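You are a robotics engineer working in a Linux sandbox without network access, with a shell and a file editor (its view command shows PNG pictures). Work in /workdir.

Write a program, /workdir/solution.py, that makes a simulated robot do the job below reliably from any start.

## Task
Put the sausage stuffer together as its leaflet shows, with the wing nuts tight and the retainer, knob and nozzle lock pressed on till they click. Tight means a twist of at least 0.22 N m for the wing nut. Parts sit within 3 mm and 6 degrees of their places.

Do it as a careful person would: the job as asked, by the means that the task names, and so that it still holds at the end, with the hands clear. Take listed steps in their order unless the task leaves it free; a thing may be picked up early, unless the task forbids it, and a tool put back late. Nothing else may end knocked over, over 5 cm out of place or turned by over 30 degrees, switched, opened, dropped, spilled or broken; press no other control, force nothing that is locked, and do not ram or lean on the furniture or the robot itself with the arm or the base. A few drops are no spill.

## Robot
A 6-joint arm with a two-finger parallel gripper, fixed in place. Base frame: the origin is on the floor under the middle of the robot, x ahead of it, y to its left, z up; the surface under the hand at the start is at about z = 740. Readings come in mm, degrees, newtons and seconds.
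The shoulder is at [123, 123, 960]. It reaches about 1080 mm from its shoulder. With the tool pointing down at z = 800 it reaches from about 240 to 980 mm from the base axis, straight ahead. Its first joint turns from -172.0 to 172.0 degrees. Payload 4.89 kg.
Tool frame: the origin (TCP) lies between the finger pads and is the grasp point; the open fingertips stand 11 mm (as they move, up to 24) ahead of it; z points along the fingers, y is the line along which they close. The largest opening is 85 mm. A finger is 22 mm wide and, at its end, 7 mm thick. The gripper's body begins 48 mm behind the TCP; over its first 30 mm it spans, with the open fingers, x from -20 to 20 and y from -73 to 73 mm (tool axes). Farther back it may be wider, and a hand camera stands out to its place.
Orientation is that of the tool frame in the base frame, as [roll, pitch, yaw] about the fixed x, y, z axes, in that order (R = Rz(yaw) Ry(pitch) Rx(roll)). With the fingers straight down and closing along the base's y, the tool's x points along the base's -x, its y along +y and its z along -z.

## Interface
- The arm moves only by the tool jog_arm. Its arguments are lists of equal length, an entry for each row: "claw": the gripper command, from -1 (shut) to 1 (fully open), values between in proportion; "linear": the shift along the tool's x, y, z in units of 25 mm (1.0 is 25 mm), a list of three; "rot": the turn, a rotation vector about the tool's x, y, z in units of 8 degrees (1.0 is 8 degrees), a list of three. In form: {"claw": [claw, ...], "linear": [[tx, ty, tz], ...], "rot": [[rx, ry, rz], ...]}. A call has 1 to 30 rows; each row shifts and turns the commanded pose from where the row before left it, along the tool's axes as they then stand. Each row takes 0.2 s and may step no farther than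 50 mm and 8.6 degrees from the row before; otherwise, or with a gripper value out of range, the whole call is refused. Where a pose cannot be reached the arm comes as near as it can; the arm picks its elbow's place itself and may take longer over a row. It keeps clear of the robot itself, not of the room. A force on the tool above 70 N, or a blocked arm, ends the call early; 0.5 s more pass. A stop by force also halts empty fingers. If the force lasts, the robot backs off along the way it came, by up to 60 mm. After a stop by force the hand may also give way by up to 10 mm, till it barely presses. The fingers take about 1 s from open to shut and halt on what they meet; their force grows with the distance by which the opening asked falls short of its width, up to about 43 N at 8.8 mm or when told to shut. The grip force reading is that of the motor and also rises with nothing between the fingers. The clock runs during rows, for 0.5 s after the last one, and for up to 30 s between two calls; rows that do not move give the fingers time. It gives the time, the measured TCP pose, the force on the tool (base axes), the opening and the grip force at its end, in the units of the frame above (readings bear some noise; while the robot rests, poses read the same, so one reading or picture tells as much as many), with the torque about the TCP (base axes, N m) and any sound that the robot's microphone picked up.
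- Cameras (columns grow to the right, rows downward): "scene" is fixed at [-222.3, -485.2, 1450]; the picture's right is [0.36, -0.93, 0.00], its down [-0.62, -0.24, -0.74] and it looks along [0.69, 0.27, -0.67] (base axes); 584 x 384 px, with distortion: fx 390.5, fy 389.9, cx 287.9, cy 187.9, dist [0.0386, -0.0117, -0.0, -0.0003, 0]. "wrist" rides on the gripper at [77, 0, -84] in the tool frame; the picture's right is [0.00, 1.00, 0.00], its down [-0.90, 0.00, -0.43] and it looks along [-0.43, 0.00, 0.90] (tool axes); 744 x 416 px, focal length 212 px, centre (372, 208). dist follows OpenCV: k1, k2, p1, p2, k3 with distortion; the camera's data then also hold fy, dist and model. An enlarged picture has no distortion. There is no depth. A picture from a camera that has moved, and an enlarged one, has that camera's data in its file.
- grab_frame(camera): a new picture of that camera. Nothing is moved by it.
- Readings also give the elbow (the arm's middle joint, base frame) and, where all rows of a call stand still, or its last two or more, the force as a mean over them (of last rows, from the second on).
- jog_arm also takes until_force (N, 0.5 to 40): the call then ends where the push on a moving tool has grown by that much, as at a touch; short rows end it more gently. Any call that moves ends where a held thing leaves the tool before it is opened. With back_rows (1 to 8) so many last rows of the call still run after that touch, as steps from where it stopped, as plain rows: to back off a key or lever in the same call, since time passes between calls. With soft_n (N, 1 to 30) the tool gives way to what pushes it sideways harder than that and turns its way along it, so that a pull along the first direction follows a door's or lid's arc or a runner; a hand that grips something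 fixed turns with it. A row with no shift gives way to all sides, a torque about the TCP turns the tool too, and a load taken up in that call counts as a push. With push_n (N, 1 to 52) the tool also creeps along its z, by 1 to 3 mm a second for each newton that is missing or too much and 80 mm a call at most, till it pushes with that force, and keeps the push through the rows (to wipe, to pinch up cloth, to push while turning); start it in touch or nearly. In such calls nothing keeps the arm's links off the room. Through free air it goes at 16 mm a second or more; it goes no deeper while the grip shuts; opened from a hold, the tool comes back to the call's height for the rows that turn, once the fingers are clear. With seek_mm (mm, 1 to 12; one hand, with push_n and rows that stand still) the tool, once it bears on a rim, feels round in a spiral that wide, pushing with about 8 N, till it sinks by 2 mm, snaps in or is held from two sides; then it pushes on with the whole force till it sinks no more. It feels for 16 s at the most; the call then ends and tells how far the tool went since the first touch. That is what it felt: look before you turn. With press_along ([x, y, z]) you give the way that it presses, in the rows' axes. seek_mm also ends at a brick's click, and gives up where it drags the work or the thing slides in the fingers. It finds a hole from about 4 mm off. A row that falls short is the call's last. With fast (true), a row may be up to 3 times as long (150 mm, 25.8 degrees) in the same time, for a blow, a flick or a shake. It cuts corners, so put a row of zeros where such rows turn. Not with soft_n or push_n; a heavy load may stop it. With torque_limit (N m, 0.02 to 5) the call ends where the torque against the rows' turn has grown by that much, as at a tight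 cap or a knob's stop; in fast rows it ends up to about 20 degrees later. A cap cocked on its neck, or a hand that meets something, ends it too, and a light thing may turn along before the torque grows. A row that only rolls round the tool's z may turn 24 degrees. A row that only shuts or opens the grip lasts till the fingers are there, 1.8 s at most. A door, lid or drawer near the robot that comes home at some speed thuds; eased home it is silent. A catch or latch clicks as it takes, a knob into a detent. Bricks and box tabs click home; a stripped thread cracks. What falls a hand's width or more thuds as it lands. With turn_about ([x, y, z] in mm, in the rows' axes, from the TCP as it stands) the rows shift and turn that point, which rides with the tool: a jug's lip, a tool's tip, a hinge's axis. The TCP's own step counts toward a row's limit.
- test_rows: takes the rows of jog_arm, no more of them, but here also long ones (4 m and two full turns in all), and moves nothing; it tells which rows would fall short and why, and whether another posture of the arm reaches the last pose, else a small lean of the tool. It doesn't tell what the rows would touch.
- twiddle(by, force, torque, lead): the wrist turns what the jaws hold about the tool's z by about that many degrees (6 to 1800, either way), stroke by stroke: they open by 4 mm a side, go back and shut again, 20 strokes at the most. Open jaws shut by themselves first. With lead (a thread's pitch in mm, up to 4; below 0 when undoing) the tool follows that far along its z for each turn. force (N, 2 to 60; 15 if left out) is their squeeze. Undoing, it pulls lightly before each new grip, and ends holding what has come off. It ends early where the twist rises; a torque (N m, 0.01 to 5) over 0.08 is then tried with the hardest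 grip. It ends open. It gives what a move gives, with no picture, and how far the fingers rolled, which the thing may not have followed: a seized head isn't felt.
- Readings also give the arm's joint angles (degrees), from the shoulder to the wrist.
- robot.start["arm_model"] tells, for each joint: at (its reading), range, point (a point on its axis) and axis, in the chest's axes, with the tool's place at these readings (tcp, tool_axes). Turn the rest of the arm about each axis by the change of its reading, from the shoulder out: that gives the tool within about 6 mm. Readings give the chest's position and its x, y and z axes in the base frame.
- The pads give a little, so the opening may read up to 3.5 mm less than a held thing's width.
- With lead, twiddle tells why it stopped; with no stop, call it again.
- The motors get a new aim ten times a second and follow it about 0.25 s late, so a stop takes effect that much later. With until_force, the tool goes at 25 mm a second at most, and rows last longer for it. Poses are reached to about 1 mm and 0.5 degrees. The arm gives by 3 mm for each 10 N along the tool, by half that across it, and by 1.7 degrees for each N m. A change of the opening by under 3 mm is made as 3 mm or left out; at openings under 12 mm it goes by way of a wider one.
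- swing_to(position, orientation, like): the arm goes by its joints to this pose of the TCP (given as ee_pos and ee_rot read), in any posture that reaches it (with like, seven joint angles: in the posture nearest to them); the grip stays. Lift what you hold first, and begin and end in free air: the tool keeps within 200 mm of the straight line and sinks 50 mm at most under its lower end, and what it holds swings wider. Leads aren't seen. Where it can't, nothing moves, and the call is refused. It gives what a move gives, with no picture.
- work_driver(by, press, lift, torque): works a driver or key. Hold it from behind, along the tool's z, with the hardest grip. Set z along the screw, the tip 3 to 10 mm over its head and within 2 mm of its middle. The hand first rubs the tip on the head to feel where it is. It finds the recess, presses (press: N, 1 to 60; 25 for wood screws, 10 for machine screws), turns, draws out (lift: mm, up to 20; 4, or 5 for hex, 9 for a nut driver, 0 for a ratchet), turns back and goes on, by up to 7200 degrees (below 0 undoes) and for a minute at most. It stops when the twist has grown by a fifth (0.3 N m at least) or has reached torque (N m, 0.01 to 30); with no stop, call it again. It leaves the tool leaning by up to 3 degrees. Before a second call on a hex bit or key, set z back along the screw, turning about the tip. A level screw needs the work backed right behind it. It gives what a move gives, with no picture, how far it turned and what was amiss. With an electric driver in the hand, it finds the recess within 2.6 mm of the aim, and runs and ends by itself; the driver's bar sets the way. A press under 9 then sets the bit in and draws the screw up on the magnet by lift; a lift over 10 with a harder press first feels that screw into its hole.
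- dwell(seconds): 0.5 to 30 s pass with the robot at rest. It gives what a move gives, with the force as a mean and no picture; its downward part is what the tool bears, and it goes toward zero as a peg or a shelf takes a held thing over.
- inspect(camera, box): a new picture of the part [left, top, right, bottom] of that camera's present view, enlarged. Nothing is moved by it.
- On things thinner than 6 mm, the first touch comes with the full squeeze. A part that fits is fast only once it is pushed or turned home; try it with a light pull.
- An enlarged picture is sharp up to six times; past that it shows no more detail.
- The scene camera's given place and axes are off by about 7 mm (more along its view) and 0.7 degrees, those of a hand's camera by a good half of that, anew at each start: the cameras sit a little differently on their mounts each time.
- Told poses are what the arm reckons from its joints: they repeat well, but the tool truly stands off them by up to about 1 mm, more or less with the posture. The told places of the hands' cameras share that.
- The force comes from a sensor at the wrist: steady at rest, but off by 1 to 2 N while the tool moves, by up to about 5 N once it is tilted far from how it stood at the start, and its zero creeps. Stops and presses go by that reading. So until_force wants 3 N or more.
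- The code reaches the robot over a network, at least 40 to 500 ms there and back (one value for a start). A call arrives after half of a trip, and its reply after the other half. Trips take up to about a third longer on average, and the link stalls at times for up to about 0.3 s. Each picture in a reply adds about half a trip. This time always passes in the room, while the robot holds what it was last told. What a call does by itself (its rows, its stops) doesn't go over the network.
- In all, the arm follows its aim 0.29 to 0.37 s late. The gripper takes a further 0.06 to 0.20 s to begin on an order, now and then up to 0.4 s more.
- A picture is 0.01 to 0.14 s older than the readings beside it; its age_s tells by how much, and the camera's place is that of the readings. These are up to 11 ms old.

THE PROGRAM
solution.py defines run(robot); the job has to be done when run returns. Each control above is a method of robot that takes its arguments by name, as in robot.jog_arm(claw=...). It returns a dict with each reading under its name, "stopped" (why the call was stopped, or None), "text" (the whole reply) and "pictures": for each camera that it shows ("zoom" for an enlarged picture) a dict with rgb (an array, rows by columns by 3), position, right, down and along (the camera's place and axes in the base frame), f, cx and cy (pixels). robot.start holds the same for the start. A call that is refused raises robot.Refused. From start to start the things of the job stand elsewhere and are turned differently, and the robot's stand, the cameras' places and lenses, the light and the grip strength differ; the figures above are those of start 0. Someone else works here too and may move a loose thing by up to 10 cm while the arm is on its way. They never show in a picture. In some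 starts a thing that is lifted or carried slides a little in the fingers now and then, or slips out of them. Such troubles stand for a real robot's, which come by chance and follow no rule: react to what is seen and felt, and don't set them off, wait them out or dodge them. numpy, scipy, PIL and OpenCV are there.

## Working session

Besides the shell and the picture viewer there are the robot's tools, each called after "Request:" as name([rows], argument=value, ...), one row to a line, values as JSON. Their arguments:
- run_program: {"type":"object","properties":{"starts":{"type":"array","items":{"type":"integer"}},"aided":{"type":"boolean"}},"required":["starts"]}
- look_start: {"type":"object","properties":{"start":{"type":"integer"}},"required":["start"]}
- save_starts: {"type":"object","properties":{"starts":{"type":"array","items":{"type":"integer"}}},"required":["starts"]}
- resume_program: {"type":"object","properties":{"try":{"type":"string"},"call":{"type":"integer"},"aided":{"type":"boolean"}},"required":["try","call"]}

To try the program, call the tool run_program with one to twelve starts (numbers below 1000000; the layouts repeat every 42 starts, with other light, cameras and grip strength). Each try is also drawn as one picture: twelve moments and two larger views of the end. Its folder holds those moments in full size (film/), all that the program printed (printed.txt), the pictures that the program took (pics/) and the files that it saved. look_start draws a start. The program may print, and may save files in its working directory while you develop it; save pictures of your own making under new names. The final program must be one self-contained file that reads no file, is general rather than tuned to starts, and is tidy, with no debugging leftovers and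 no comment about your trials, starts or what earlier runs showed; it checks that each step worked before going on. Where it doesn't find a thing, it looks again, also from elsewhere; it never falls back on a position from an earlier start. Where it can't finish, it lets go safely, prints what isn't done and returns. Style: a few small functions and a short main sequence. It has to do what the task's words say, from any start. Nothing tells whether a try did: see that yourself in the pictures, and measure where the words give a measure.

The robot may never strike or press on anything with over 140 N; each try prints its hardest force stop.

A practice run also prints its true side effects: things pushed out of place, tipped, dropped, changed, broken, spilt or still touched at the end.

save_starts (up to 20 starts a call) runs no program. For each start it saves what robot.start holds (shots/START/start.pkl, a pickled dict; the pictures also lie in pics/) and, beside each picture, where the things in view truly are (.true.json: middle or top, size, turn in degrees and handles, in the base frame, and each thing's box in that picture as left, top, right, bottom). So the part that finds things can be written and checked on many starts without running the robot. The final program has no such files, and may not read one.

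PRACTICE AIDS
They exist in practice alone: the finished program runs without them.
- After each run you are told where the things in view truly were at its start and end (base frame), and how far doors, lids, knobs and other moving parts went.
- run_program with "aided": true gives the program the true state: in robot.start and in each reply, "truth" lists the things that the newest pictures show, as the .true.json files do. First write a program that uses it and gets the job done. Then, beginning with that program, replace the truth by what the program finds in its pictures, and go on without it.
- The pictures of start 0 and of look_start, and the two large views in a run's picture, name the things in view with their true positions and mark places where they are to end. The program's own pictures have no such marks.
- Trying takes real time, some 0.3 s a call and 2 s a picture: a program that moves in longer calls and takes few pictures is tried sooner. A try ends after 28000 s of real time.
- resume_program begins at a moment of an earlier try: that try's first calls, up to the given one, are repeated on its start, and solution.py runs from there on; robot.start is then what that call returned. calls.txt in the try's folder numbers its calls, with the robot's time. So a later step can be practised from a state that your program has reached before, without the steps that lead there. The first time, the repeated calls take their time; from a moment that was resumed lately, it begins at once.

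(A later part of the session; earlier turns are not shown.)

```bash
cd /workdir/dev; ls -la . src; wc -l src/*
```

```text
.:
total 10528
drwxr-xr-x 4 agent agent    4096 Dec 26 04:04 .
drwxr-xr-x 7 agent agent    4096 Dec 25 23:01 ..
-rw-r--r-- 1 agent agent     780 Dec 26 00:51 build.py
-rw-r--r-- 1 agent agent   35967 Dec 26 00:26 cache.txt
-rw-r--r-- 1 agent agent    1147 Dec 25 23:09 conv.py
-rw-r--r-- 1 agent agent     339 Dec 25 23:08 crops.py
-rw-r--r-- 1 agent agent     390 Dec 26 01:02 dc.py
-rw-r--r-- 1 agent agent     808 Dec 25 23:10 dev1.py
-rw-r--r-- 1 agent agent    1302 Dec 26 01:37 df.py
-rw-r--r-- 1 agent agent    3072 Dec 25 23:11 dims.py
-rw-r--r-- 1 agent agent     980 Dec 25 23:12 dims2.py
-rw-r--r-- 1 agent agent    3915 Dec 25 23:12 dims3.py
-rw-r--r-- 1 agent agent     532 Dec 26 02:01 dp.py
-rw-r--r-- 1 agent agent    1134 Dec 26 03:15 dv.py
-rw-r--r-- 1 agent agent     436 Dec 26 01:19 dz.py
-rw-r--r-- 1 agent agent    7635 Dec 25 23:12 geo.py
-rw-r--r-- 1 agent agent     715 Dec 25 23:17 grip.py
-rw-r--r-- 1 agent agent    3429 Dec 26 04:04 harness.py
-rw-r--r-- 1 agent agent    2482 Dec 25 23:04 lib0.py
-rw-r--r-- 1 agent agent    1396 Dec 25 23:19 load.py
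-rw-r--r-- 1 agent agent 3246789 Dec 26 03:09 m.png
-rw-r--r-- 1 agent agent 3472111 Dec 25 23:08 m2.png
-rw-r--r-- 1 agent agent     730 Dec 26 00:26 mkcache.py
-rw-r--r-- 1 agent agent     685 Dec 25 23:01 mont.py
-rw-r--r-- 1 agent agent    8816 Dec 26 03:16 o1.txt
-rw-r--r-- 1 agent agent    6580 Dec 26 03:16 o2.txt
-rw-r--r-- 1 agent agent     346 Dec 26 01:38 off.py
-rw-r--r-- 1 agent agent    1603 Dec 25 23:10 ortho.py
-rw-r--r-- 1 agent agent 3689231 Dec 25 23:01 s.png
-rw-r--r-- 1 agent agent     562 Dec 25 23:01 sheet.py
-rw-r--r-- 1 agent agent    1574 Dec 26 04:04 sm.py
drwxr-xr-x 2 agent agent    4096 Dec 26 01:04 src
drwxr-xr-x 2 agent agent    4096 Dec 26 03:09 src_024
-rw-r--r-- 1 agent agent     217 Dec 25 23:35 stack.py
-rw-r--r-- 1 agent agent    1065 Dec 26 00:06 sv.py
-rw-r--r-- 1 agent agent     767 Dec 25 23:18 t1.py
-rw-r--r-- 1 agent agent     637 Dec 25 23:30 t10.py
-rw-r--r-- 1 agent agent    1743 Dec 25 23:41 t11.py
-rw-r--r-- 1 agent agent     552 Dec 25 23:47 t12.py
-rw-r--r-- 1 agent agent    1828 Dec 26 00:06 t13.py
-rw-r--r-- 1 agent agent     600 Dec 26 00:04 t14.py
-rw-r--r-- 1 agent agent     682 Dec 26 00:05 t15.py
-rw-r--r-- 1 agent agent    1118 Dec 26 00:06 t16.py
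-rw-r--r-- 1 agent agent     719 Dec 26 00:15 t17.py
-rw-r--r-- 1 agent agent     923 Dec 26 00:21 t18.py
-rw-r--r-- 1 agent agent     306 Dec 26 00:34 t19.py
-rw-r--r-- 1 agent agent     375 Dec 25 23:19 t2.py
-rw-r--r-- 1 agent agent    1825 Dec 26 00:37 t20.py
-rw-r--r-- 1 agent agent     735 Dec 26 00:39 t21.py
-rw-r--r-- 1 agent agent    1278 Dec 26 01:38 t22.py
-rw-r--r-- 1 agent agent     625 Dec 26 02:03 t23.py
-rw-r--r-- 1 agent agent    1233 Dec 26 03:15 t24.py
-rw-r--r-- 1 agent agent     520 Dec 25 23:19 t3.py
-rw-r--r-- 1 agent agent     515 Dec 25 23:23 t4.py
-rw-r--r-- 1 agent agent     455 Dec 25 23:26 t5.py
-rw-r--r-- 1 agent agent    1586 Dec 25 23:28 t6.py
-rw-r--r-- 1 agent agent     504 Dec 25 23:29 t7.py
-rw-r--r-- 1 agent agent    1168 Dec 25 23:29 t8.py
-rw-r--r-- 1 agent agent     529 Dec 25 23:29 t9.py
-rw-r--r-- 1 agent agent    1798 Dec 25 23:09 tri.py
-rw-r--r-- 1 agent agent    1010 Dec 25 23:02 truth.py
-rw-r--r-- 1 agent agent    3812 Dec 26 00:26 world0.pkl
-rw-r--r-- 1 agent agent    3812 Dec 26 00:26 world1.pkl
-rw-r--r-- 1 agent agent    3812 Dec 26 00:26 world2.pkl
-rw-r--r-- 1 agent agent    3812 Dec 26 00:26 world3.pkl
-rw-r--r-- 1 agent agent    3812 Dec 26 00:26 world4.pkl
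-rw-r--r-- 1 agent agent    3812 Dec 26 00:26 world5.pkl
-rw-r--r-- 1 agent agent    3812 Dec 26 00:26 world6.pkl
-rw-r--r-- 1 agent agent    3812 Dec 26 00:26 world7.pkl
-rw-r--r-- 1 agent agent    3812 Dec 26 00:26 world8.pkl
-rw-r--r-- 1 agent agent    3648 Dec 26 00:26 world9.pkl
-rw-r--r-- 1 agent agent    1984 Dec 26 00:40 x_first.py
-rw-r--r-- 1 agent agent    2269 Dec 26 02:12 x_nut.py
-rw-r--r-- 1 agent agent    1367 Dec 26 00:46 x_ring.py
-rw-r--r-- 1 agent agent    1080 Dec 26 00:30 x_servo.py
-rw-r--r-- 1 agent agent     464 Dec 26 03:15 x_steps.py
-rw-r--r-- 1 agent agent    2315 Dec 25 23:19 x_survey.py
-rw-r--r-- 1 agent agent    2185 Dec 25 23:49 x_survey2.py
-rw-r--r-- 1 agent agent     590 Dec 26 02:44 x_thread.py
-rw-r--r-- 1 agent agent    1994 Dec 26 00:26 x_touch.py

src:
total 96
drwxr-xr-x 2 agent agent  4096 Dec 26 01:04 .
drwxr-xr-x 4 agent agent  4096 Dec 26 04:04 ..
-rw-r--r-- 1 agent agent  9450 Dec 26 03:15 a_geometry.py
-rw-r--r-- 1 agent agent  7615 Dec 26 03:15 b_models.py
-rw-r--r-- 1 agent agent  7662 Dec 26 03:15 c_arm.py
-rw-r--r-- 1 agent agent 11938 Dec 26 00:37 d_vision.py
-rw-r--r-- 1 agent agent  3392 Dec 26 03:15 e_setup.py
-rw-r--r-- 1 agent agent  5198 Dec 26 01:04 f_find.py
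-rw-r--r-- 1 agent agent  5419 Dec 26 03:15 g_world.py
-rw-r--r-- 1 agent agent  5653 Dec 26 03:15 h_grasp.py
-rw-r--r-- 1 agent agent  6148 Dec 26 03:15 i_hand.py
-rw-r--r-- 1 agent agent  3839 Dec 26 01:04 ia_search.py
-rw-r--r-- 1 agent agent  7954 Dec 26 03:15 j_job.py
  230 src/a_geometry.py
  137 src/b_models.py
  151 src/c_arm.py
  215 src/d_vision.py
   62 src/e_setup.py
  103 src/f_find.py
  108 src/g_world.py
  101 src/h_grasp.py
  121 src/i_hand.py
   75 src/ia_search.py
  170 src/j_job.py
 1473 total
```

```bash
cd /workdir/dev; cat src/a_geometry.py src/b_models.py
```

```text
"""Assembles the sausage stuffer in the order of its leaflet.

Lengths are in mm and angles in degrees; a pose is a 4 x 4 matrix in the robot's base frame.
"""
import copy
import functools
import itertools

import cv2
import numpy as np
from scipy.spatial.transform import Rotation

X, Y, Z = np.eye(3)
RANDOM = np.random.default_rng(0)
TABLE_TOP, MAT_TOP, PLATE_TOP = 740.0, 750.0, 755.3


class Trouble(Exception):
    """A step did not go as planned."""


class Lost(Trouble):
    """A part has to be looked for anew."""

    def __init__(self, part, how):
        super().__init__(f"the {part.kind.name} {how}")
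        self.part = part


# ---------------------------------------------------------------- poses

def turn(vector):
    """Rotation matrix of a rotation vector."""
    return cv2.Rodrigues(np.radians(np.asarray(vector, float)))[0]


def twist(matrix):
    """Rotation vector of a rotation matrix."""
    return Rotation.from_matrix(matrix[:3, :3]).as_rotvec(degrees=True)


def frame(origin=(0, 0, 0), axes=None):
    pose = np.eye(4)
    pose[:3, 3] = origin
    if axes is not None:
        pose[:3, :3] = axes
    return pose


def spin(angle, axis=Z):
    return frame(axes=turn(angle * axis))


def inverse(pose):
    return frame(-pose[:3, :3].T @ pose[:3, 3], pose[:3, :3].T)


def carry(pose, points):
    return np.asarray(points, float) @ pose[:3, :3].T + pose[:3, 3]


def raised(pose, height):
    return frame(height * Z) @ pose


def levelled(pose, height):
    """The pose set upright at this height."""
    return frame([*pose[:2, 3], height], turn(heading(pose[:3, 0]) * Z))


def norm(vectors):
    return np.linalg.norm(vectors, axis=-1)


def unit(vectors):
    return vectors / (norm(vectors)[..., None] + 1e-12)


def heading(vector):
    return np.degrees(np.arctan2(vector[1], vector[0]))


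def tween(poses, step):
    """The poses with others between them, no more than `step` mm or half as many degrees apart."""
    dense = [poses[0]]
    for a, b in zip(poses, poses[1:]):
        shift, rotation = b[:3, 3] - a[:3, 3], twist(inverse(a) @ b)
        shares = np.linspace(0, 1, int(max(norm(shift), 2 * norm(rotation)) / step) + 2)[1:]
        dense += [frame(a[:3, 3] + share * shift, a[:3, :3] @ turn(share * rotation)) for share in shares]
    return dense


def lattice(*ranges):
    """All points with a coordinate from each range."""
    return np.array(list(itertools.product(*ranges)), float)


def angle_between(a, b):
    return np.degrees(np.arccos(np.clip(unit(a) @ unit(b), -1, 1)))


# ---------------------------------------------------------------- solids
# An edge sample is a row (point, tangent, radius); with a radius it stands for the outline of a rod.

def line_samples(a, b, radius, step):
    a, b = np.array(a, float), np.array(b, float)
    count = max(1, round(norm(b - a) / step))
    points = a + np.outer((np.arange(count) + 0.5) / count, b - a)
    sides = (radius, -radius) if radius else (0,)
    return np.vstack([np.c_[points, np.tile([*unit(b - a), r], (count, 1))] for r in sides])


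def circle_samples(centre, radius, step):
    count = max(8, round(2 * np.pi * radius / step))
    angle = (np.arange(count) + 0.5) * 2 * np.pi / count
    c, s, zero = np.cos(angle), np.sin(angle), np.zeros(count)
    return np.c_[np.asarray(centre) + radius * np.c_[c, s, zero], -s, c, zero, zero]


class Tube:
    """An upright cylinder. It may have a bore with a chamfered `mouth`, and bevels (width, height) at top and foot."""

    def __init__(self, radius, bottom, top, bore=0, at=(0, 0), bevel=(0, 0), foot=(0, 0), mouth=0):
        self.radius, self.bottom, self.top = radius, bottom, top
        self.bore, self.at, self.bevel, self.foot, self.mouth = bore, at, bevel, foot, mouth

    def distance(self, points):
        r, z = np.hypot(points[..., 0] - self.at[0], points[..., 1] - self.at[1]), points[..., 2]
        a = np.maximum(r - self.radius, self.bore - r) if self.bore else r - self.radius
        b = np.maximum(self.bottom - z, z - self.top)
        gap = np.hypot(np.maximum(a, 0), np.maximum(b, 0)) + np.minimum(np.maximum(a, b), 0)
        for (width, height), beyond in ((self.bevel, z - self.top), (self.foot, self.bottom - z)):
            if width:
                gap = np.maximum(gap, ((r - self.radius + width) * height + beyond * width) / np.hypot(width, height))
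        return np.maximum(gap, (self.bore + self.mouth - r + b) / np.sqrt(2)) if self.mouth else gap

    def edges(self, step):
        low, high = self.bottom + self.foot[1], self.top - self.bevel[1]
        rings = {(self.radius, low), (self.radius, high), (self.radius - self.foot[0], self.bottom),
                 (self.radius - self.bevel[0], self.top), (self.bore, self.bottom + self.mouth),
                 (self.bore, self.top - self.mouth), *((self.bore + self.mouth, z) for z in (self.bottom, self.top))}
        sides = line_samples([*self.at, low], [*self.at, high], self.radius, step)
        return np.vstack([sides] + [circle_samples([*self.at, z], r, step) for r, z in sorted(rings) if r])


class Block:
    """A box over three ranges, its edges rounded by `soft`."""

    def __init__(self, xs, ys, zs, soft=0):
        low, high = np.sort([xs, ys, zs]).T
        self.centre, self.half, self.soft = (low + high) / 2, (high - low) / 2 - soft, soft

    def distance(self, points):
        q = np.abs(points - self.centre) - self.half
        return norm(np.maximum(q, 0)) + np.minimum(q.max(-1), 0) - self.soft

    def edges(self, step):
        lines = []
        for axis, signs in itertools.product(range(3), itertools.product((-1, 1), repeat=2)):
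            ends = [self.centre + self.half * np.insert(signs, axis, end) for end in (-1, 1)]
            lines.append(line_samples(*ends, self.soft, step))
        return np.vstack(lines)


class Shape:
    """A union of solids; `marks` are further level circles (centre, radius) that show on it."""

    def __init__(self, *solids, marks=(), step=1.5):
        self.solids = solids
        samples = np.vstack([s.edges(step) for s in solids])
        samples = np.vstack([samples[~self.seams(samples)]] + [circle_samples(*m, step) for m in marks])
        self.points, self.tangents, self.radii = samples[:, :3], samples[:, 3:6], samples[:, 6]
        self.skin = np.vstack([self.outline(eye)[0] for eye in 1e4 * np.array([X + Z, Y + Z])])
        low, high = self.skin.min(0), self.skin.max(0)
        self.centre, self.reach = (low + high) / 2, norm(high - low) / 2
        scatter = RANDOM.uniform(low, high, (2000, 3))
        self.core = scatter[self.distance(scatter) < -0.5][:100]
        dots = np.vstack([self.skin[::5], np.linspace(0, 2 * self.centre[2] * Z, 12)])
        self.dots = np.c_[dots, np.ones(len(dots))]

    def distance(self, points):
        return np.min([s.distance(points) for s in self.solids], axis=0)

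    def squashed(self, factor):
        """This shape, made narrower along y."""
        other, scale = copy.copy(self), np.array([1, factor, 1])
        other.points, other.tangents, other.core = self.points * scale, unit(self.tangents * scale), self.core * scale
        other.distance = lambda points: self.distance(points / scale)
        return other

    def seams(self, samples):
        """Which edge samples lie buried, or where one solid runs smoothly into the next."""
        across = unit(np.cross(samples[:, 3:6], (0.31, 0.53, 0.79)))
        probes = [np.cos(a) * across + np.sin(a) * np.cross(samples[:, 3:6], across) for a in np.arange(32) * np.pi / 16]
        inside = (self.distance(samples[:, :3] + 0.3 * np.array(probes)) < 0).mean(0)
        return (samples[:, 6] == 0) & ((np.abs(inside - 0.5) < 0.07) | (inside > 0.9))

    def outline(self, eye, pick=slice(None)):
        """Points and tangents of the edges as they lie for a viewer at `eye`."""
        points, tangents, radii = self.points[pick], self.tangents[pick], self.radii[pick, None]
        toward = eye - points
        toward -= tangents * (toward * tangents).sum(-1, keepdims=True)
        far = norm(toward)[..., None] + 1e-9
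        sine = np.clip(radii / far, -1, 1)
        aside = sine * toward + np.sqrt(1 - sine ** 2) * np.cross(tangents, toward)
        return points + radii * aside / far, tangents

    def hides(self, points, eye):
        """Which of the points this shape hides from `eye`."""
        rays, depth = unit(eye - points), np.full(len(points), 0.7)
        nearest = ((self.centre - points) * rays).sum(1)
        end = np.minimum(norm(eye - points), nearest + self.reach)
        hidden = np.zeros(len(points), bool)
        live = np.flatnonzero(norm(points + rays * nearest[:, None] - self.centre) < self.reach + 1)
        while len(live):
            gap = self.distance(points[live] + rays[live] * depth[live, None])
            hidden[live] = gap < -0.1
            depth[live] += np.maximum(gap, 0) + 0.8 + 0.02 * depth[live]
            live = live[~hidden[live] & (depth[live] < end[live])]
        return hidden

    @functools.cache
    def facing(self, direction):
        """Indices of some edge samples that show from far off in this direction."""
        eye = self.centre + 400 * unit(np.array(direction, float))
        points, tangents = self.outline(eye)
        keep = np.flatnonzero(np.abs(tangents @ unit(eye - self.centre)) < 0.9)
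        keep = RANDOM.permutation(keep)[:400]
        return keep[~self.hides(points[keep], eye)][:70]


# ---------------------------------------------------------------- the kit
# The base's frame lies on its plate between the posts: x to the right, y to the back, z up.

SIDES = (1, -1)
POST_X, PEG_X, PEG_Y = 62, 82, -73
CHAMFERS = dict(bevel=(0.4, 0.4), foot=(0.4, 0.4), mouth=0.7)
BASE = Shape(Block((-110, 110), (-105, 55), (-12.5, 0), 3),
             *[Tube(6.4, 0, 156.3, at=(s * POST_X, 0), bevel=(0.5, 0.5)) for s in SIDES],
             *[Tube(3.9, 156.3, 184.5, at=(s * POST_X, 0), bevel=(0.8, 0.8)) for s in SIDES],
             Tube(6.55, 0, 20.5, at=(-PEG_X, PEG_Y), bevel=(1.2, 1.2)),
             Tube(3.45, 0, 20.5, at=(PEG_X, PEG_Y), bevel=(1.2, 1.2)), step=3)
MAT = Shape(Block((-130, 130), (-165, 165), (-10, 0), 1), Block((-130, 130), (159, 165), (-10, 15), 1), step=6)
RAILS = Shape(*[Block((x - 9.5, x + 9.5), (-146, -84), (0, 8)) for x in (-86, 0)], step=50)
STANDS = Shape(*[Tube(8, 0, 8, at=(x, -126)) for x in (-91, -21)], Block((69, 101), (-112, -103), (0, 13)), step=50)
TABLE = Shape(Block((-900, 900), (-255, 600), (-60, 0)), step=1000)
LEAFLET = Shape(Block((-225, 225), (-10, 20), (-10, 305)), step=500)
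LEAFLET_POSE = frame((0, 128, -15), turn(-25 * X))


class Pinch:
    """Two opposite faces of a part, `width` apart, that reach from `low` to `high` along z.

    The fingers close along y, turned to one of the `headings`, and touch `skew` to either side of the z axis.
    These axes are the part's own unless `seat` gives others.
    """

    def __init__(self, width, low, high, headings=(0,), seat=np.eye(4), skew=0):
        self.width, self.low, self.high, self.headings, self.seat, self.skew = width, low, high, headings, seat, skew


def endwise(bottom, top, reach, at):
    """A pinch along a part's axis, on faces that reach either way along its x from the place `at`."""
    return Pinch(top - bottom, -reach, reach, (0, 180), frame([*at, (bottom + top) / 2], np.array([Y, Z, X]).T))


class Kind:
    """A kind of part, its origin in the middle of its underside.

    `symmetry` is the turn about z that leaves it the same (0 for a round part), `tilts` are the turns about x
    at which it commonly rests, and a `soft` part squashes in the fingers.
    """

    def __init__(self, name, paint, shape, pinches, symmetry=0, tilts=(0,), count=1, soft=False):
        self.name, self.paint, self.shape, self.pinches = name, paint, shape, pinches
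        self.symmetry, self.tilts, self.count, self.soft = symmetry, tilts, count, soft

    def variants(self, pose):
        """The poses at which the part would look the same."""
        if not self.symmetry:
            pose = pose @ spin(heading(pose[2, :2]))
        return [pose @ spin(angle) for angle in range(0, 360, self.symmetry or 15)]


def nozzle(name, radius, length, tilts):
    shape = Shape(Tube(15, 0, 3, radius - 2.1), Tube(radius, 3, length, radius - 2.1))
    return Kind(name, "grey", shape, [Pinch(2 * radius, 3, length)], tilts=tilts)


CUP = Kind("outlet cup", "grey", Shape(
    Tube(29.3, 0, 32), Tube(29.3, 32, 48, 26.8), Block((-18.7, 18.7), (-49.5, -20), (0, 31.5)),
    *[Block((s * 16, s * 18.7), (-58, -49.5), (0, 31.5)) for s in SIDES],
    *[Block((s * 11, s * 18.7), (-58, -54.5), (0, 31.5)) for s in SIDES],
    Tube(3, 31.5, 43, at=(0, -42), bevel=(0.7, 0.7)), marks=[((0, 0, 32), 10.9)]),
    [Pinch(58.6, 0, 48, range(0, 360, 15))], symmetry=360)
GASKET = Kind("gasket", "red", Shape(Tube(26, 0, 5, 17)), [Pinch(52, 0, 5)], soft=True)
PLUNGER = Kind("plunger", "grey", Shape(Tube(23, 0, 8), Tube(14, 8, 12.3), Tube(6, 12.3, 178, bevel=(1.3, 1.3))),
               [Pinch(12, 13, 176)])
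SEAL = Kind("piston seal", "blue", Shape(Tube(23, 0, 6, 14.5)), [Pinch(46, 0, 6)], soft=True)
RETAINER = Kind("retainer disc", "grey", Shape(Tube(22, 0, 11, 6.2, bevel=(1.7, 1.7), foot=(1.7, 1.7))),
                [Pinch(44, 1.7, 9.3)], tilts=(0, 24))
BARREL = Kind("barrel", "mirror", Shape(Tube(26, 0, 120, 24)), [Pinch(52, 0, 120)])
HEAD = Kind("cross head", "red", Shape(Block((-78, 78), (-24, 24), (0, 12)), marks=[
    ((0, 0, 12), 10.1), *[((s * POST_X, 0, 12), 4.6) for s in SIDES]]), [Pinch(48, 0, 12)], symmetry=180)
BUSH = Kind("guide bush", "yellow", Shape(Tube(9.55, 0, 10, 6.4), Tube(15, 10, 21, 6.4, **CHAMFERS)),
            [Pinch(30, 10, 21)], tilts=range(0, 181, 30))
WASHER = Kind("washer", "grey", Shape(Tube(12, 0, 3, 4.4, **CHAMFERS), step=1), [Pinch(24, 0, 3)], count=2)
WINGS = Pinch(5, -10, 10, seat=frame(17 * Z, turn(90 * Y)))
NUT = Kind("wing nut", "grey", Shape(Tube(8.5, 0, 11.5, 4.4, mouth=0.7), *[
    Block((s * 6.2, s * 18.7), (-2.5, 2.5), (3.8, 20.4), 1.6) for s in SIDES], step=1),
    [WINGS, Pinch(38, 4, 20, (-18, -13, -9, 0, 9, 13, 18), spin(90), skew=1), endwise(0, 20.4, 10, (0, 0)),
     endwise(0, 11.5, 4, (0, 6.5)), endwise(3.8, 20.4, 4, (13.5, 0))],
    symmetry=180, tilts=(0, 90), count=2)
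KNOB = Kind("palm knob", "grey", Shape(Tube(12.75, 0, 19), Tube(21, 19, 37, bevel=(7, 6))), [Pinch(42, 19, 31)],
            tilts=(0, 65, 90))
STEEL = nozzle("steel nozzle", 8.3, 75, (85, 100))
LOCK = Kind("nozzle lock", "yellow", Shape(Block((-19, 19), (-16, 9), (0, 16)), marks=[((0, 0, 16), 3.3)]),
            [Pinch(38, 0, 16, (90, 270), seat=frame(-3.5 * Y))], symmetry=360)
WIDE = nozzle("wide nozzle", 9.5, 85, (0, 94))
THIN = nozzle("thin nozzle", 6.2, 65, (0, 98))
KINDS = (CUP, GASKET, PLUNGER, SEAL, RETAINER, BARREL, HEAD, BUSH, WASHER, NUT, KNOB, STEEL, LOCK, WIDE, THIN)
SLIGHT = (GASKET, SEAL, WASHER, NUT)


# ---------------------------------------------------------------- the gripper, in the tool's frame

CAMERA_MOUNT = frame((77, 0, -84.2), turn(90 * Z) @ turn(-25.5 * X))


def fingertip(gap):
    """How far the fingertips stand ahead of the TCP at this opening."""
    return np.sqrt(57.15 ** 2 - (gap / 2 - 5.2) ** 2) - 32.7


def finger_shape(gap):
    """The fingers as they block the hand camera's view."""
    tip, inner = fingertip(gap), gap / 2
    pads = [Block((-12, 12), (s * (inner - 0.5), s * (inner + 8)), (tip - 38, tip + 1)) for s in SIDES]
    backs = [Block((-9, 9), (s * (inner + 6), s * (inner + 15)), (tip - 40, tip - 5)) for s in SIDES]
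    links = [Block((-18, 18), (s * inner, s * 75), (-90, tip - 36)) for s in SIDES]
    return Shape(*pads, *backs, *links, Block((-21, 21), (-45, 45), (-90, -46)), step=50)


def balls(xs, ys, zs, radius):
    centres = lattice(xs, ys, zs)
    return np.c_[centres, np.full(len(centres), radius)]


def tip_balls(gap):
    """Balls (centre, radius) along the edges of the fingertips."""
    return balls((-9.5, -3, 3, 9.5), np.outer(SIDES, (gap / 2 + 1.5, gap / 2 + 5.5)).ravel(), [fingertip(gap) - 1.5], 1.5)


@functools.cache
def hand_balls(gap):
    """Balls (centre, radius) that fill the hand at this opening, with some room to spare round its body."""
    tip, inner = fingertip(gap), gap / 2
    knuckle, joint = np.array([inner + 7.5, tip - 43.5]), np.array([inner + 25.5, tip - 50.5])
    bars = np.vstack([np.linspace(knuckle, (13, -88), 4), np.linspace(joint, (55 + gap / 12, -65 - 0.28 * gap), 4)])
    half = np.vstack([
        balls((-7.5, -2.5, 2.5, 7.5), [inner + 3.5], tip - np.linspace(3.5, 34, 6), 3.5),
        balls((-3.5, 3.5), [inner + 9.5], tip - np.linspace(10.5, 34, 4), 4.5),
        *[balls((-11, 0, 11), [y], [z], 9.5) for y, z in bars],
        balls((-10, 10), [7], [-57], 12), balls([0], [20], [-80], 26), balls([-45], [7], (-92, -105, -118), 15),
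        balls([82], [8], (-99, -104), 20), balls([52], [0], [-119], 14), balls([0], [0], range(-125, -240, -25), 42)])
    return np.vstack([tip_balls(gap), half, half * [1, -1, 1, 1]])
```

```bash
cd /workdir/dev; cat src/c_arm.py src/d_vision.py
```

```text
# ---------------------------------------------------------------- the arm

class Chain:
    """Kinematics of the arm in its elbow-up posture, with the lengths taken from the arm model."""

    def __init__(self, start):
        model = start["arm_model"]
        points = np.array(model["point"]) + start["chest position"]
        side = np.array(model["axis"][1])
        flat = points - np.outer(points @ side, side)
        self.root, self.offset = points[0], (points[5] - points[0]) @ side
        self.upper, self.fore = norm(flat[3] - flat[1]), norm(flat[4] - flat[3])
        wrist = points[5] + np.array(model["axis"][5]) * ((points[6] - points[5]) @ model["axis"][5])
        self.link = norm(wrist - points[5])
        self.tool = norm(np.add(model["tcp"], start["chest position"]) - wrist)
        self.limits = np.delete(np.array(model["range"], float), 2, axis=0)

    def joints(self, pose):
        """Joint angles that reach the pose, or None."""
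        x_axis, z_axis = pose[:3, 0], pose[:3, 2]
        wrist = pose[:3, 3] - self.tool * z_axis - self.root
        square = wrist[0] ** 2 + wrist[1] ** 2 - self.offset ** 2
        if square < 100 ** 2:
            return None
        base = heading(wrist) - heading([np.sqrt(square), self.offset])
        out, side = turn(base * Z).T[:2]
        link = unit(np.cross(z_axis, side))
        ahead, up = np.sqrt(square) - self.link * link @ out, wrist[2] - self.link * link[2]
        cosine = (ahead ** 2 + up ** 2 - self.upper ** 2 - self.fore ** 2) / (2 * self.upper * self.fore)
        if abs(cosine) > 1:
            return None
        bend = np.arccos(cosine)
        shoulder = heading([up, ahead]) - heading([self.upper + self.fore * cosine, self.fore * np.sin(bend)])
        elbow = np.degrees(bend)
        return np.array([base, shoulder, elbow, shoulder + elbow - heading([link @ out, -link[2]]),
                         90 + heading([z_axis @ np.cross(side, link), -z_axis @ side]),
                         heading([-link @ x_axis, -np.cross(z_axis, link) @ x_axis])])

    def links(self, joints):
        """The tool's pose, and the places of the shoulder, the elbow and the three wrist joints."""
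        base, shoulder, elbow, pitch, yaw, roll = joints
        axes = turn(base * Z)
        elbow_at = self.root + axes @ turn(shoulder * Y) @ (self.upper * Z)
        first = elbow_at + axes @ turn((shoulder + elbow) * Y) @ (self.fore * Z)
        second = first + self.offset * axes[:, 1]
        axes = axes @ turn((shoulder + elbow - pitch) * Y)
        third = second + self.link * axes[:, 0]
        axes = axes @ turn((90 - yaw) * X) @ turn(180 * Y) @ turn(roll * Z)
        return frame(third + self.tool * axes[:, 2], axes), np.array([self.root, elbow_at, first, second, third])


class Arm:
    """Moves the tool through poses. `aim` is the pose last commanded, and `load` the part held at `hold`."""

    def __init__(self, robot):
        self.robot, self.chain, self.claw = robot, Chain(robot.start), 1.0
        self.load = self.hold = None
        self.note(robot.start)
        self.aim = self.pose

    def note(self, reading):
        self.reading, self.gap = reading, reading["finger_gap"]
        self.pose = frame(reading["ee_pos"], Rotation.from_euler("xyz", reading["ee_rot"], degrees=True).as_matrix())
        self.joints = np.delete(reading["joint angles"], 2)
        if self.load:
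            self.load.pose = self.pose @ self.hold
            if "left the tool" in (reading["stopped"] or ""):
                self.aim = self.pose
                raise Lost(self.unload(), "slipped out of the fingers")
        return reading

    def unload(self):
        """Take note that the part is held no longer. Returns the part."""
        part, self.load = self.load, None
        part.shape = part.kind.shape
        return part

    @staticmethod
    def steps(start, poses, stride, swing=8.0):
        """Rows (shift, turn) that lead straight from pose to pose."""
        rows = []
        for end in poses:
            shift, rotation = end[:3, 3] - start[:3, 3], twist(inverse(start) @ end)
            count = int(np.ceil(max(norm(shift) / stride, norm(rotation) / swing, 0.1)))
            rows += [((start[:3, :3] @ turn(rotation * i / count)).T @ shift / count, rotation / count)
                     for i in range(count)]
            start = end
        return rows

    def arguments(self, rows):
        return dict(claw=[self.claw] * len(rows), linear=[(shift / 25).tolist() for shift, _ in rows],
                    rot=[(rotation / 8).tolist() for _, rotation in rows])

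    def follow(self, poses, stride=48.0, pause=0, **options):
        """Go through the poses, then stand for `pause` rows. Returns the last reading."""
        rows = self.steps(self.aim, poses, stride) + [(0 * Z, 0 * Z)] * pause
        for first in range(0, len(rows), 30):
            self.note(self.robot.jog_arm(**self.arguments(rows[first:first + 30]), **options))
            if self.reading["stopped"]:
                break
        self.aim = poses[-1] if poses else self.aim
        miss = inverse(self.aim) @ self.pose
        if self.reading["stopped"] or norm(miss[:3, 3]) > 3 or norm(twist(miss)) > 1.5:
            self.aim = self.pose
        return self.reading

    def shift(self, offset, **options):
        """Move by the offset from where the tool really is."""
        self.aim = frame(self.pose[:3, 3], self.aim[:3, :3])
        return self.follow([frame(offset) @ self.aim], **options)

    def settle(self, place, point=0 * Z):
        """Bring a point that rides with the tool as near to the place as the arm's small steps allow."""
        for tolerance in (0.3, 0.4, 0.5, 0.6):
            miss = place - carry(self.pose, point)
            if norm(miss * [1, 1, 0.7]) > tolerance:
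                self.shift(miss, pause=2)

    def roll(self, angle, swing=23.0, **options):
        """Turn the tool about its own z."""
        self.aim = self.aim @ spin(angle)
        self.note(self.robot.jog_arm(**self.arguments(self.steps(np.eye(4), [spin(angle / 2), spin(angle)], 1, swing)), **options))
        self.aim = self.pose if self.reading["stopped"] else frame(self.pose[:3, 3], self.aim[:3, :3])
        return self.reading

    def can_follow(self, poses):
        """Whether the robot itself sees no bar to going through the poses."""
        keep = np.unique(np.linspace(0, len(poses) - 1, min(len(poses), 30)).round().astype(int))
        rows = self.steps(self.aim, [poses[i] for i in keep], 1e4, 360)
        return "would fall short" not in self.robot.test_rows(**self.arguments(rows))

    def sweep(self, start, end):
        """Poses on the way from start to end with all joints turning evenly."""
        a, b = self.chain.joints(start), self.chain.joints(end)
        count = int(np.ceil(max(norm(end[:3, 3] - start[:3, 3]) / 40, np.abs(b - a).max() / 7, 1)))
        while True:
            poses = [self.chain.links(a + (b - a) * (i + 1) / count)[0] for i in range(count)]
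            if len(self.steps(start, poses, 48)) == count:
                return poses
            count += 1

    def open_to(self, *gaps):
        """Bring the fingers to each of these openings in turn."""
        claws, still = np.clip(np.array(gaps) / 42.6 - 1, -1, 1).tolist(), [[0, 0, 0]] * len(gaps)
        self.claw = claws[-1]
        return self.note(self.robot.jog_arm(claw=claws, linear=still, rot=still))

    def grip(self, width):
        """Shut on a thing of this width, in small steps so as not to flick it away."""
        return self.open_to(*[gap for gap in width + np.array([6.5, 3, -0.5, -4]) if gap > 12], width - 10)

# ---------------------------------------------------------------- pictures

class View:
    """One picture, the pose of its camera, and what stands in the way of that camera.

    Masks and coarse matching work on a copy that is shrunk to suit things at `distance`.
    """

    def __init__(self, picture, tool=None, mount=None, blockers=(), distance=1e4):
        self.rgb, self.blockers, self.tool = picture["rgb"], list(blockers), tool
        self.shrink = min(1.0, 1.8 * distance / picture["f"])
        self.image = cv2.GaussianBlur(self.rgb.astype("f4"), (0, 0), 0.8)
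        self.f, self.centre = picture["f"], np.array([picture["cx"], picture["cy"]]) - 0.5
        self.size = np.array(self.rgb.shape[1::-1])
        axes = Rotation.from_matrix(np.array([picture["right"], picture["down"], picture["along"]]).T).as_matrix()
        self.pose, self.station = frame(picture["position"], axes), tuple(np.round(picture["position"]))
        if tool is not None:
            # The camera's axes are told more finely than the tool's.
            self.tool = frame(tool[:3, 3], axes @ CAMERA_MOUNT[:3, :3].T)
            self.pose = self.tool @ mount

    def small(self):
        shrunk = cv2.resize(self.rgb.astype("f4"), None, fx=self.shrink, fy=self.shrink, interpolation=cv2.INTER_AREA)
        return cv2.GaussianBlur(shrunk, (0, 0), 0.8)

    def paints(self):
        """A mask for each colour of the kit."""
        red, green, blue = np.log(np.moveaxis(self.small, 2, 0) + 4)
        greenness, warmth = green - (red + blue) / 2, red - blue
        masks = {"red": (warmth > 0.45) & (greenness < -0.1), "yellow": (warmth > 0.45) & (greenness > 0.1),
                 "blue": warmth < -0.5, "grey": (np.abs(warmth) < 0.45) & (np.abs(greenness - 0.02) < 0.11)}
        return {paint: mask.astype("u1") for paint, mask in masks.items()} | {"mirror": np.ones(red.shape, "u1")}

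    def grain(self):
        """The way the edges run near each pixel, as vectors of twice their angle, up to 1 long."""
        level = np.log(self.small + 20)
        dx, dy = (cv2.Sobel(level, cv2.CV_32F, k, 1 - k) / 8 for k in (1, 0))
        field = np.dstack([(dx * dx - dy * dy).mean(2), (2 * dx * dy).mean(2)])
        field = cv2.GaussianBlur(field / (norm(field)[..., None] + 0.015 ** 2), (0, 0), 1.6)
        return field / np.maximum(norm(field)[..., None], 0.6)

    def busy(self):
        """A mask of the pixels near sharp edges; shadows are too soft to count."""
        level = np.log(self.small + 20)
        return cv2.dilate((norm(level - cv2.GaussianBlur(level, (0, 0), 2)) > 0.065).astype("u1"), np.ones((7, 7), "u1"))

    def pixels(self, local):
        return self.f * local[..., :2] / np.maximum(local[..., 2:], 1e-3) + self.centre

    def locate(self, points):
        return self.pixels(carry(inverse(self.pose), points))

    def frames(self, pixels, margin=3):
        return ((pixels > margin) & (pixels < self.size - 1 - margin)).all(-1)

    def on_level(self, pixels, height):
        """Where the pixels' rays meet a level plane."""
        flat = (np.asarray(pixels, float) - self.centre) / self.f
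        rays = np.concatenate([flat, np.ones_like(flat[..., :1])], -1) @ self.pose[:3, :3].T
        return self.pose[:3, 3] + rays * (height - self.pose[2, 3]) / np.minimum(rays[..., 2:], -1e-3)

    def sample(self, pixels):
        return cv2.remap(self.image, pixels.astype("f4"), None, cv2.INTER_LINEAR, borderMode=cv2.BORDER_REPLICATE)

    def values(self, mask, points):
        """The mask's values at those of the points that lie in the picture, and 0 at the others."""
        return cv2.remap(mask, (self.shrink * self.locate(points))[None].clip(-9, 9e3).astype("f4"), None, cv2.INTER_NEAREST)[0]

    def gather(self, field, local, pivot, changes):
        """A field's values at points in the camera's frame, after each small shift and turn about `pivot`."""
        axes = self.pose[:3, None, :3]
        motions = np.vstack([np.broadcast_to(axes, (3, *local.shape)), np.radians(np.cross(axes, local - pivot))])
        rates = (motions[..., :2] - motions[..., 2:] * local[:, :2] / local[:, 2:]) * self.f / local[:, 2:]
        pixels = changes.astype("f4") @ rates.reshape(6, -1).astype("f4") + self.pixels(local).ravel().astype("f4")
        pixels *= self.shrink
        return cv2.remap(field, pixels.reshape(len(changes), -1, 2), None, cv2.INTER_NEAREST).reshape(len(changes), -1)

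    def match(self, shape, pose, changes, paint=None):
        """How well the shape fits the picture's edges and colours after each of the changes (up to 1)."""
        into, toward = inverse(self.pose) @ pose, unit(carry(inverse(pose), self.pose[:3, 3]) - shape.centre)
        local, _, normals = self.project(shape, pose, shape.facing(tuple(np.round(4 * toward))))
        doubled = np.c_[normals[:, 0] ** 2 - normals[:, 1] ** 2, 2 * normals[:, 0] * normals[:, 1]].astype("f4")
        pivot = carry(into, shape.centre)
        score = self.gather(self.grain, local, pivot, changes) @ doubled.ravel() / len(local)
        if paint:
            score *= np.minimum(1, 0.3 + self.gather(self.paints[paint], carry(into, shape.core[:24]), pivot, changes).mean(1))
        return score

    def discount(self, shape, pose, filled=True):
        """Take the edges of a thing that is known already out of the busy mask."""
        for solid in shape.solids:
            pixels = self.shrink * self.locate(carry(pose, solid.edges(6)[:, :3]))
            hull = cv2.convexHull(pixels.clip(-1e4, 1e4).astype("i4"))
            cv2.polylines(self.busy, [hull], True, 0, 19)
            if filled:
                cv2.fillConvexPoly(self.busy, hull, 0)

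    def visible(self, shape, pose):
        """Indices of the shape's edge samples that this view would show."""
        eye = carry(inverse(pose), self.pose[:3, 3])
        points, tangents = shape.outline(eye)
        crosswise = np.abs((unit(eye - points) * tangents).sum(1)) < 0.95
        keep = np.flatnonzero(crosswise & self.frames(self.locate(carry(pose, points))))
        keep = keep[~shape.hides(points[keep], eye)]
        for other, place in self.blockers:
            into = inverse(place) @ pose
            keep = keep[~other.hides(carry(into, points[keep]), carry(into, eye))]
        return keep

    def project(self, shape, pose, pick):
        """Edge samples in the camera's frame, their pixels, and their normals in the picture."""
        into = inverse(self.pose) @ pose
        points, tangents = shape.outline(inverse(into)[:3, 3], pick)
        local, tangents = carry(into, points), tangents @ into[:3, :3].T
        along = unit(tangents[:, :2] - local[:, :2] * tangents[:, 2:] / local[:, 2:])
        return local, self.pixels(local), along[:, ::-1] * [-1, 1]

    def search(self, pixels, normals, reach):
        """Offset along each normal to the likeliest edge within about `reach` pixels, and its strength (0 to 1)."""
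        steps = np.arange(-np.ceil(reach) - 2, np.ceil(reach) + 3)
        lines = pixels[:, None] + steps[:, None] * normals[:, None]
        along = normals[:, None, ::-1] * [-1, 1]
        profile = sum(self.sample(lines + k * along) for k in (-1.5, 0, 1.5)) / 3
        slope = norm(profile[:, 2:] - profile[:, :-2]) / 2
        before, peak, after = slope[:, :-2], slope[:, 1:-1], slope[:, 2:]
        strength = peak ** 2 / (peak + 1.5 + 0.02 * norm(profile[:, 2:-2])) ** 2 * ((peak >= before) & (peak > after))
        offset = steps[2:-2] + np.clip(0.5 * (after - before) / np.maximum(2 * peak - before - after, 1e-6), -1, 1)
        best = np.arange(len(pixels)), (strength * np.exp(-(offset / reach) ** 2)).argmax(1)
        return offset[best], strength[best]


def equations(view, shape, pose, local, normals, offsets):
    """How small shifts and turns of the shape and of the camera, each in its own frame, move edges by `offsets`."""
    pull = view.f / local[:, 2:] * np.c_[normals, -(normals * local[:, :2]).sum(1) / local[:, 2]]
    into = inverse(pose) @ view.pose
    own, lever = pull @ into[:3, :3].T, carry(into, local) - shape.centre
    return np.c_[own, np.radians(np.cross(lever, own)), -pull, -np.radians(np.cross(local, pull)), offsets]


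def edge_equations(view, shape, pose, pick, reach):
    """Weighted equations that take the picked edge samples to the edges found within `reach` pixels."""
    local, pixels, normals = view.project(shape, pose, pick)
    offsets, strength = view.search(pixels, normals, reach)
    weights = np.sqrt(strength / (1 + (2.5 * offsets / reach) ** 2))
    return equations(view, shape, pose, local, normals, offsets) * weights[:, None]


def shift_equations(view, shape, pose):
    """Equations that take the shape to where this view alone shows it, up to 16 mm away."""
    shifts = lattice(range(-16, 17), range(-16, 17), range(-9, 10, 3)) @ view.pose[:3, :3].T
    seen = fit(shape, best_match(shape, [pose], np.hstack([shifts, 0 * shifts]), [view])[1], [view], (2, 1))
    pick = view.visible(shape, pose)
    local, pixels, normals = view.project(shape, pose, pick)
    return equations(view, shape, pose, local, normals, ((view.project(shape, seen, pick)[1] - pixels) * normals).sum(1))


def nudged(pose, change, centre=0 * Z):
    """The pose shifted and turned (about `centre`) in its own frame."""
    return pose @ frame(centre + change[:3], turn(change[3:6])) @ frame(-centre)


def solve(rows, drift, spread):
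    """Least-squares change, held by a prior of width `spread` from which the estimate is `drift` away."""
    a, b, stiffness = rows[:, :len(spread)], rows[:, -1], 1 / np.square(spread)
    return np.linalg.solve(a.T @ a + np.diag(stiffness), a.T @ b - stiffness * drift)


def fit(shape, pose, views, reaches=(3, 2, 1, 0.6, 0.4), spread=(3, 3, 3, 8, 8, 8)):
    """Bring the shape's edges onto those in the pictures; `reaches` are the search widths in mm."""
    drift = np.zeros(6)
    for reach in reaches:
        picks = [(view, view.visible(shape, pose)) for view in views]
        for _ in range(2):
            rows = [edge_equations(view, shape, pose, pick, max(1.5, reach * view.f / norm(view.pose[:3, 3] - pose[:3, 3])))
                    for view, pick in picks if len(pick)]
            if not rows:
                return pose
            change = solve(np.vstack(rows), drift, spread)
            pose, drift = nudged(pose, change, shape.centre), drift + change
    return pose


def agreement(shape, pose, views):
    """The share (0 to 1) of the shape's visible edges that the pictures bear out."""
    marks = [np.zeros(20)]
    for view in views:
        pick = view.visible(shape, pose)
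        if len(pick):
            local, pixels, normals = view.project(shape, pose, pick)
            reach = max(1.2, 0.5 * view.f / local[:, 2].mean())
            offset, strength = view.search(pixels, normals, reach)
            marks.append(np.minimum(strength / 0.4, 1) * (np.abs(offset) < reach))
    return np.concatenate(marks).mean()


def best_match(shape, poses, changes, views, paint=None):
    """The best score and pose that come of making one of the changes (in the base frame) to one of the poses."""
    scores = np.array([sum(view.match(shape, pose, changes, paint) for view in views) for pose in poses]) / len(views)
    which, how = np.unravel_index(scores.argmax(), scores.shape)
    back = poses[which][:3, :3].T
    return scores.max(), nudged(poses[which], np.r_[back @ changes[how, :3], back @ changes[how, 3:]], shape.centre)


def shake(shape, pose, views, paint, spread):
    """Improve a rough pose by ever smaller random changes."""
    for scale in (1, 0.8, 0.6, 0.45, 0.3, 0.2):
        changes = np.vstack([np.zeros(6), RANDOM.normal(size=(1500, 6)) * spread * scale])
        pose = best_match(shape, [pose], changes, views, paint)[1]
    return pose
```

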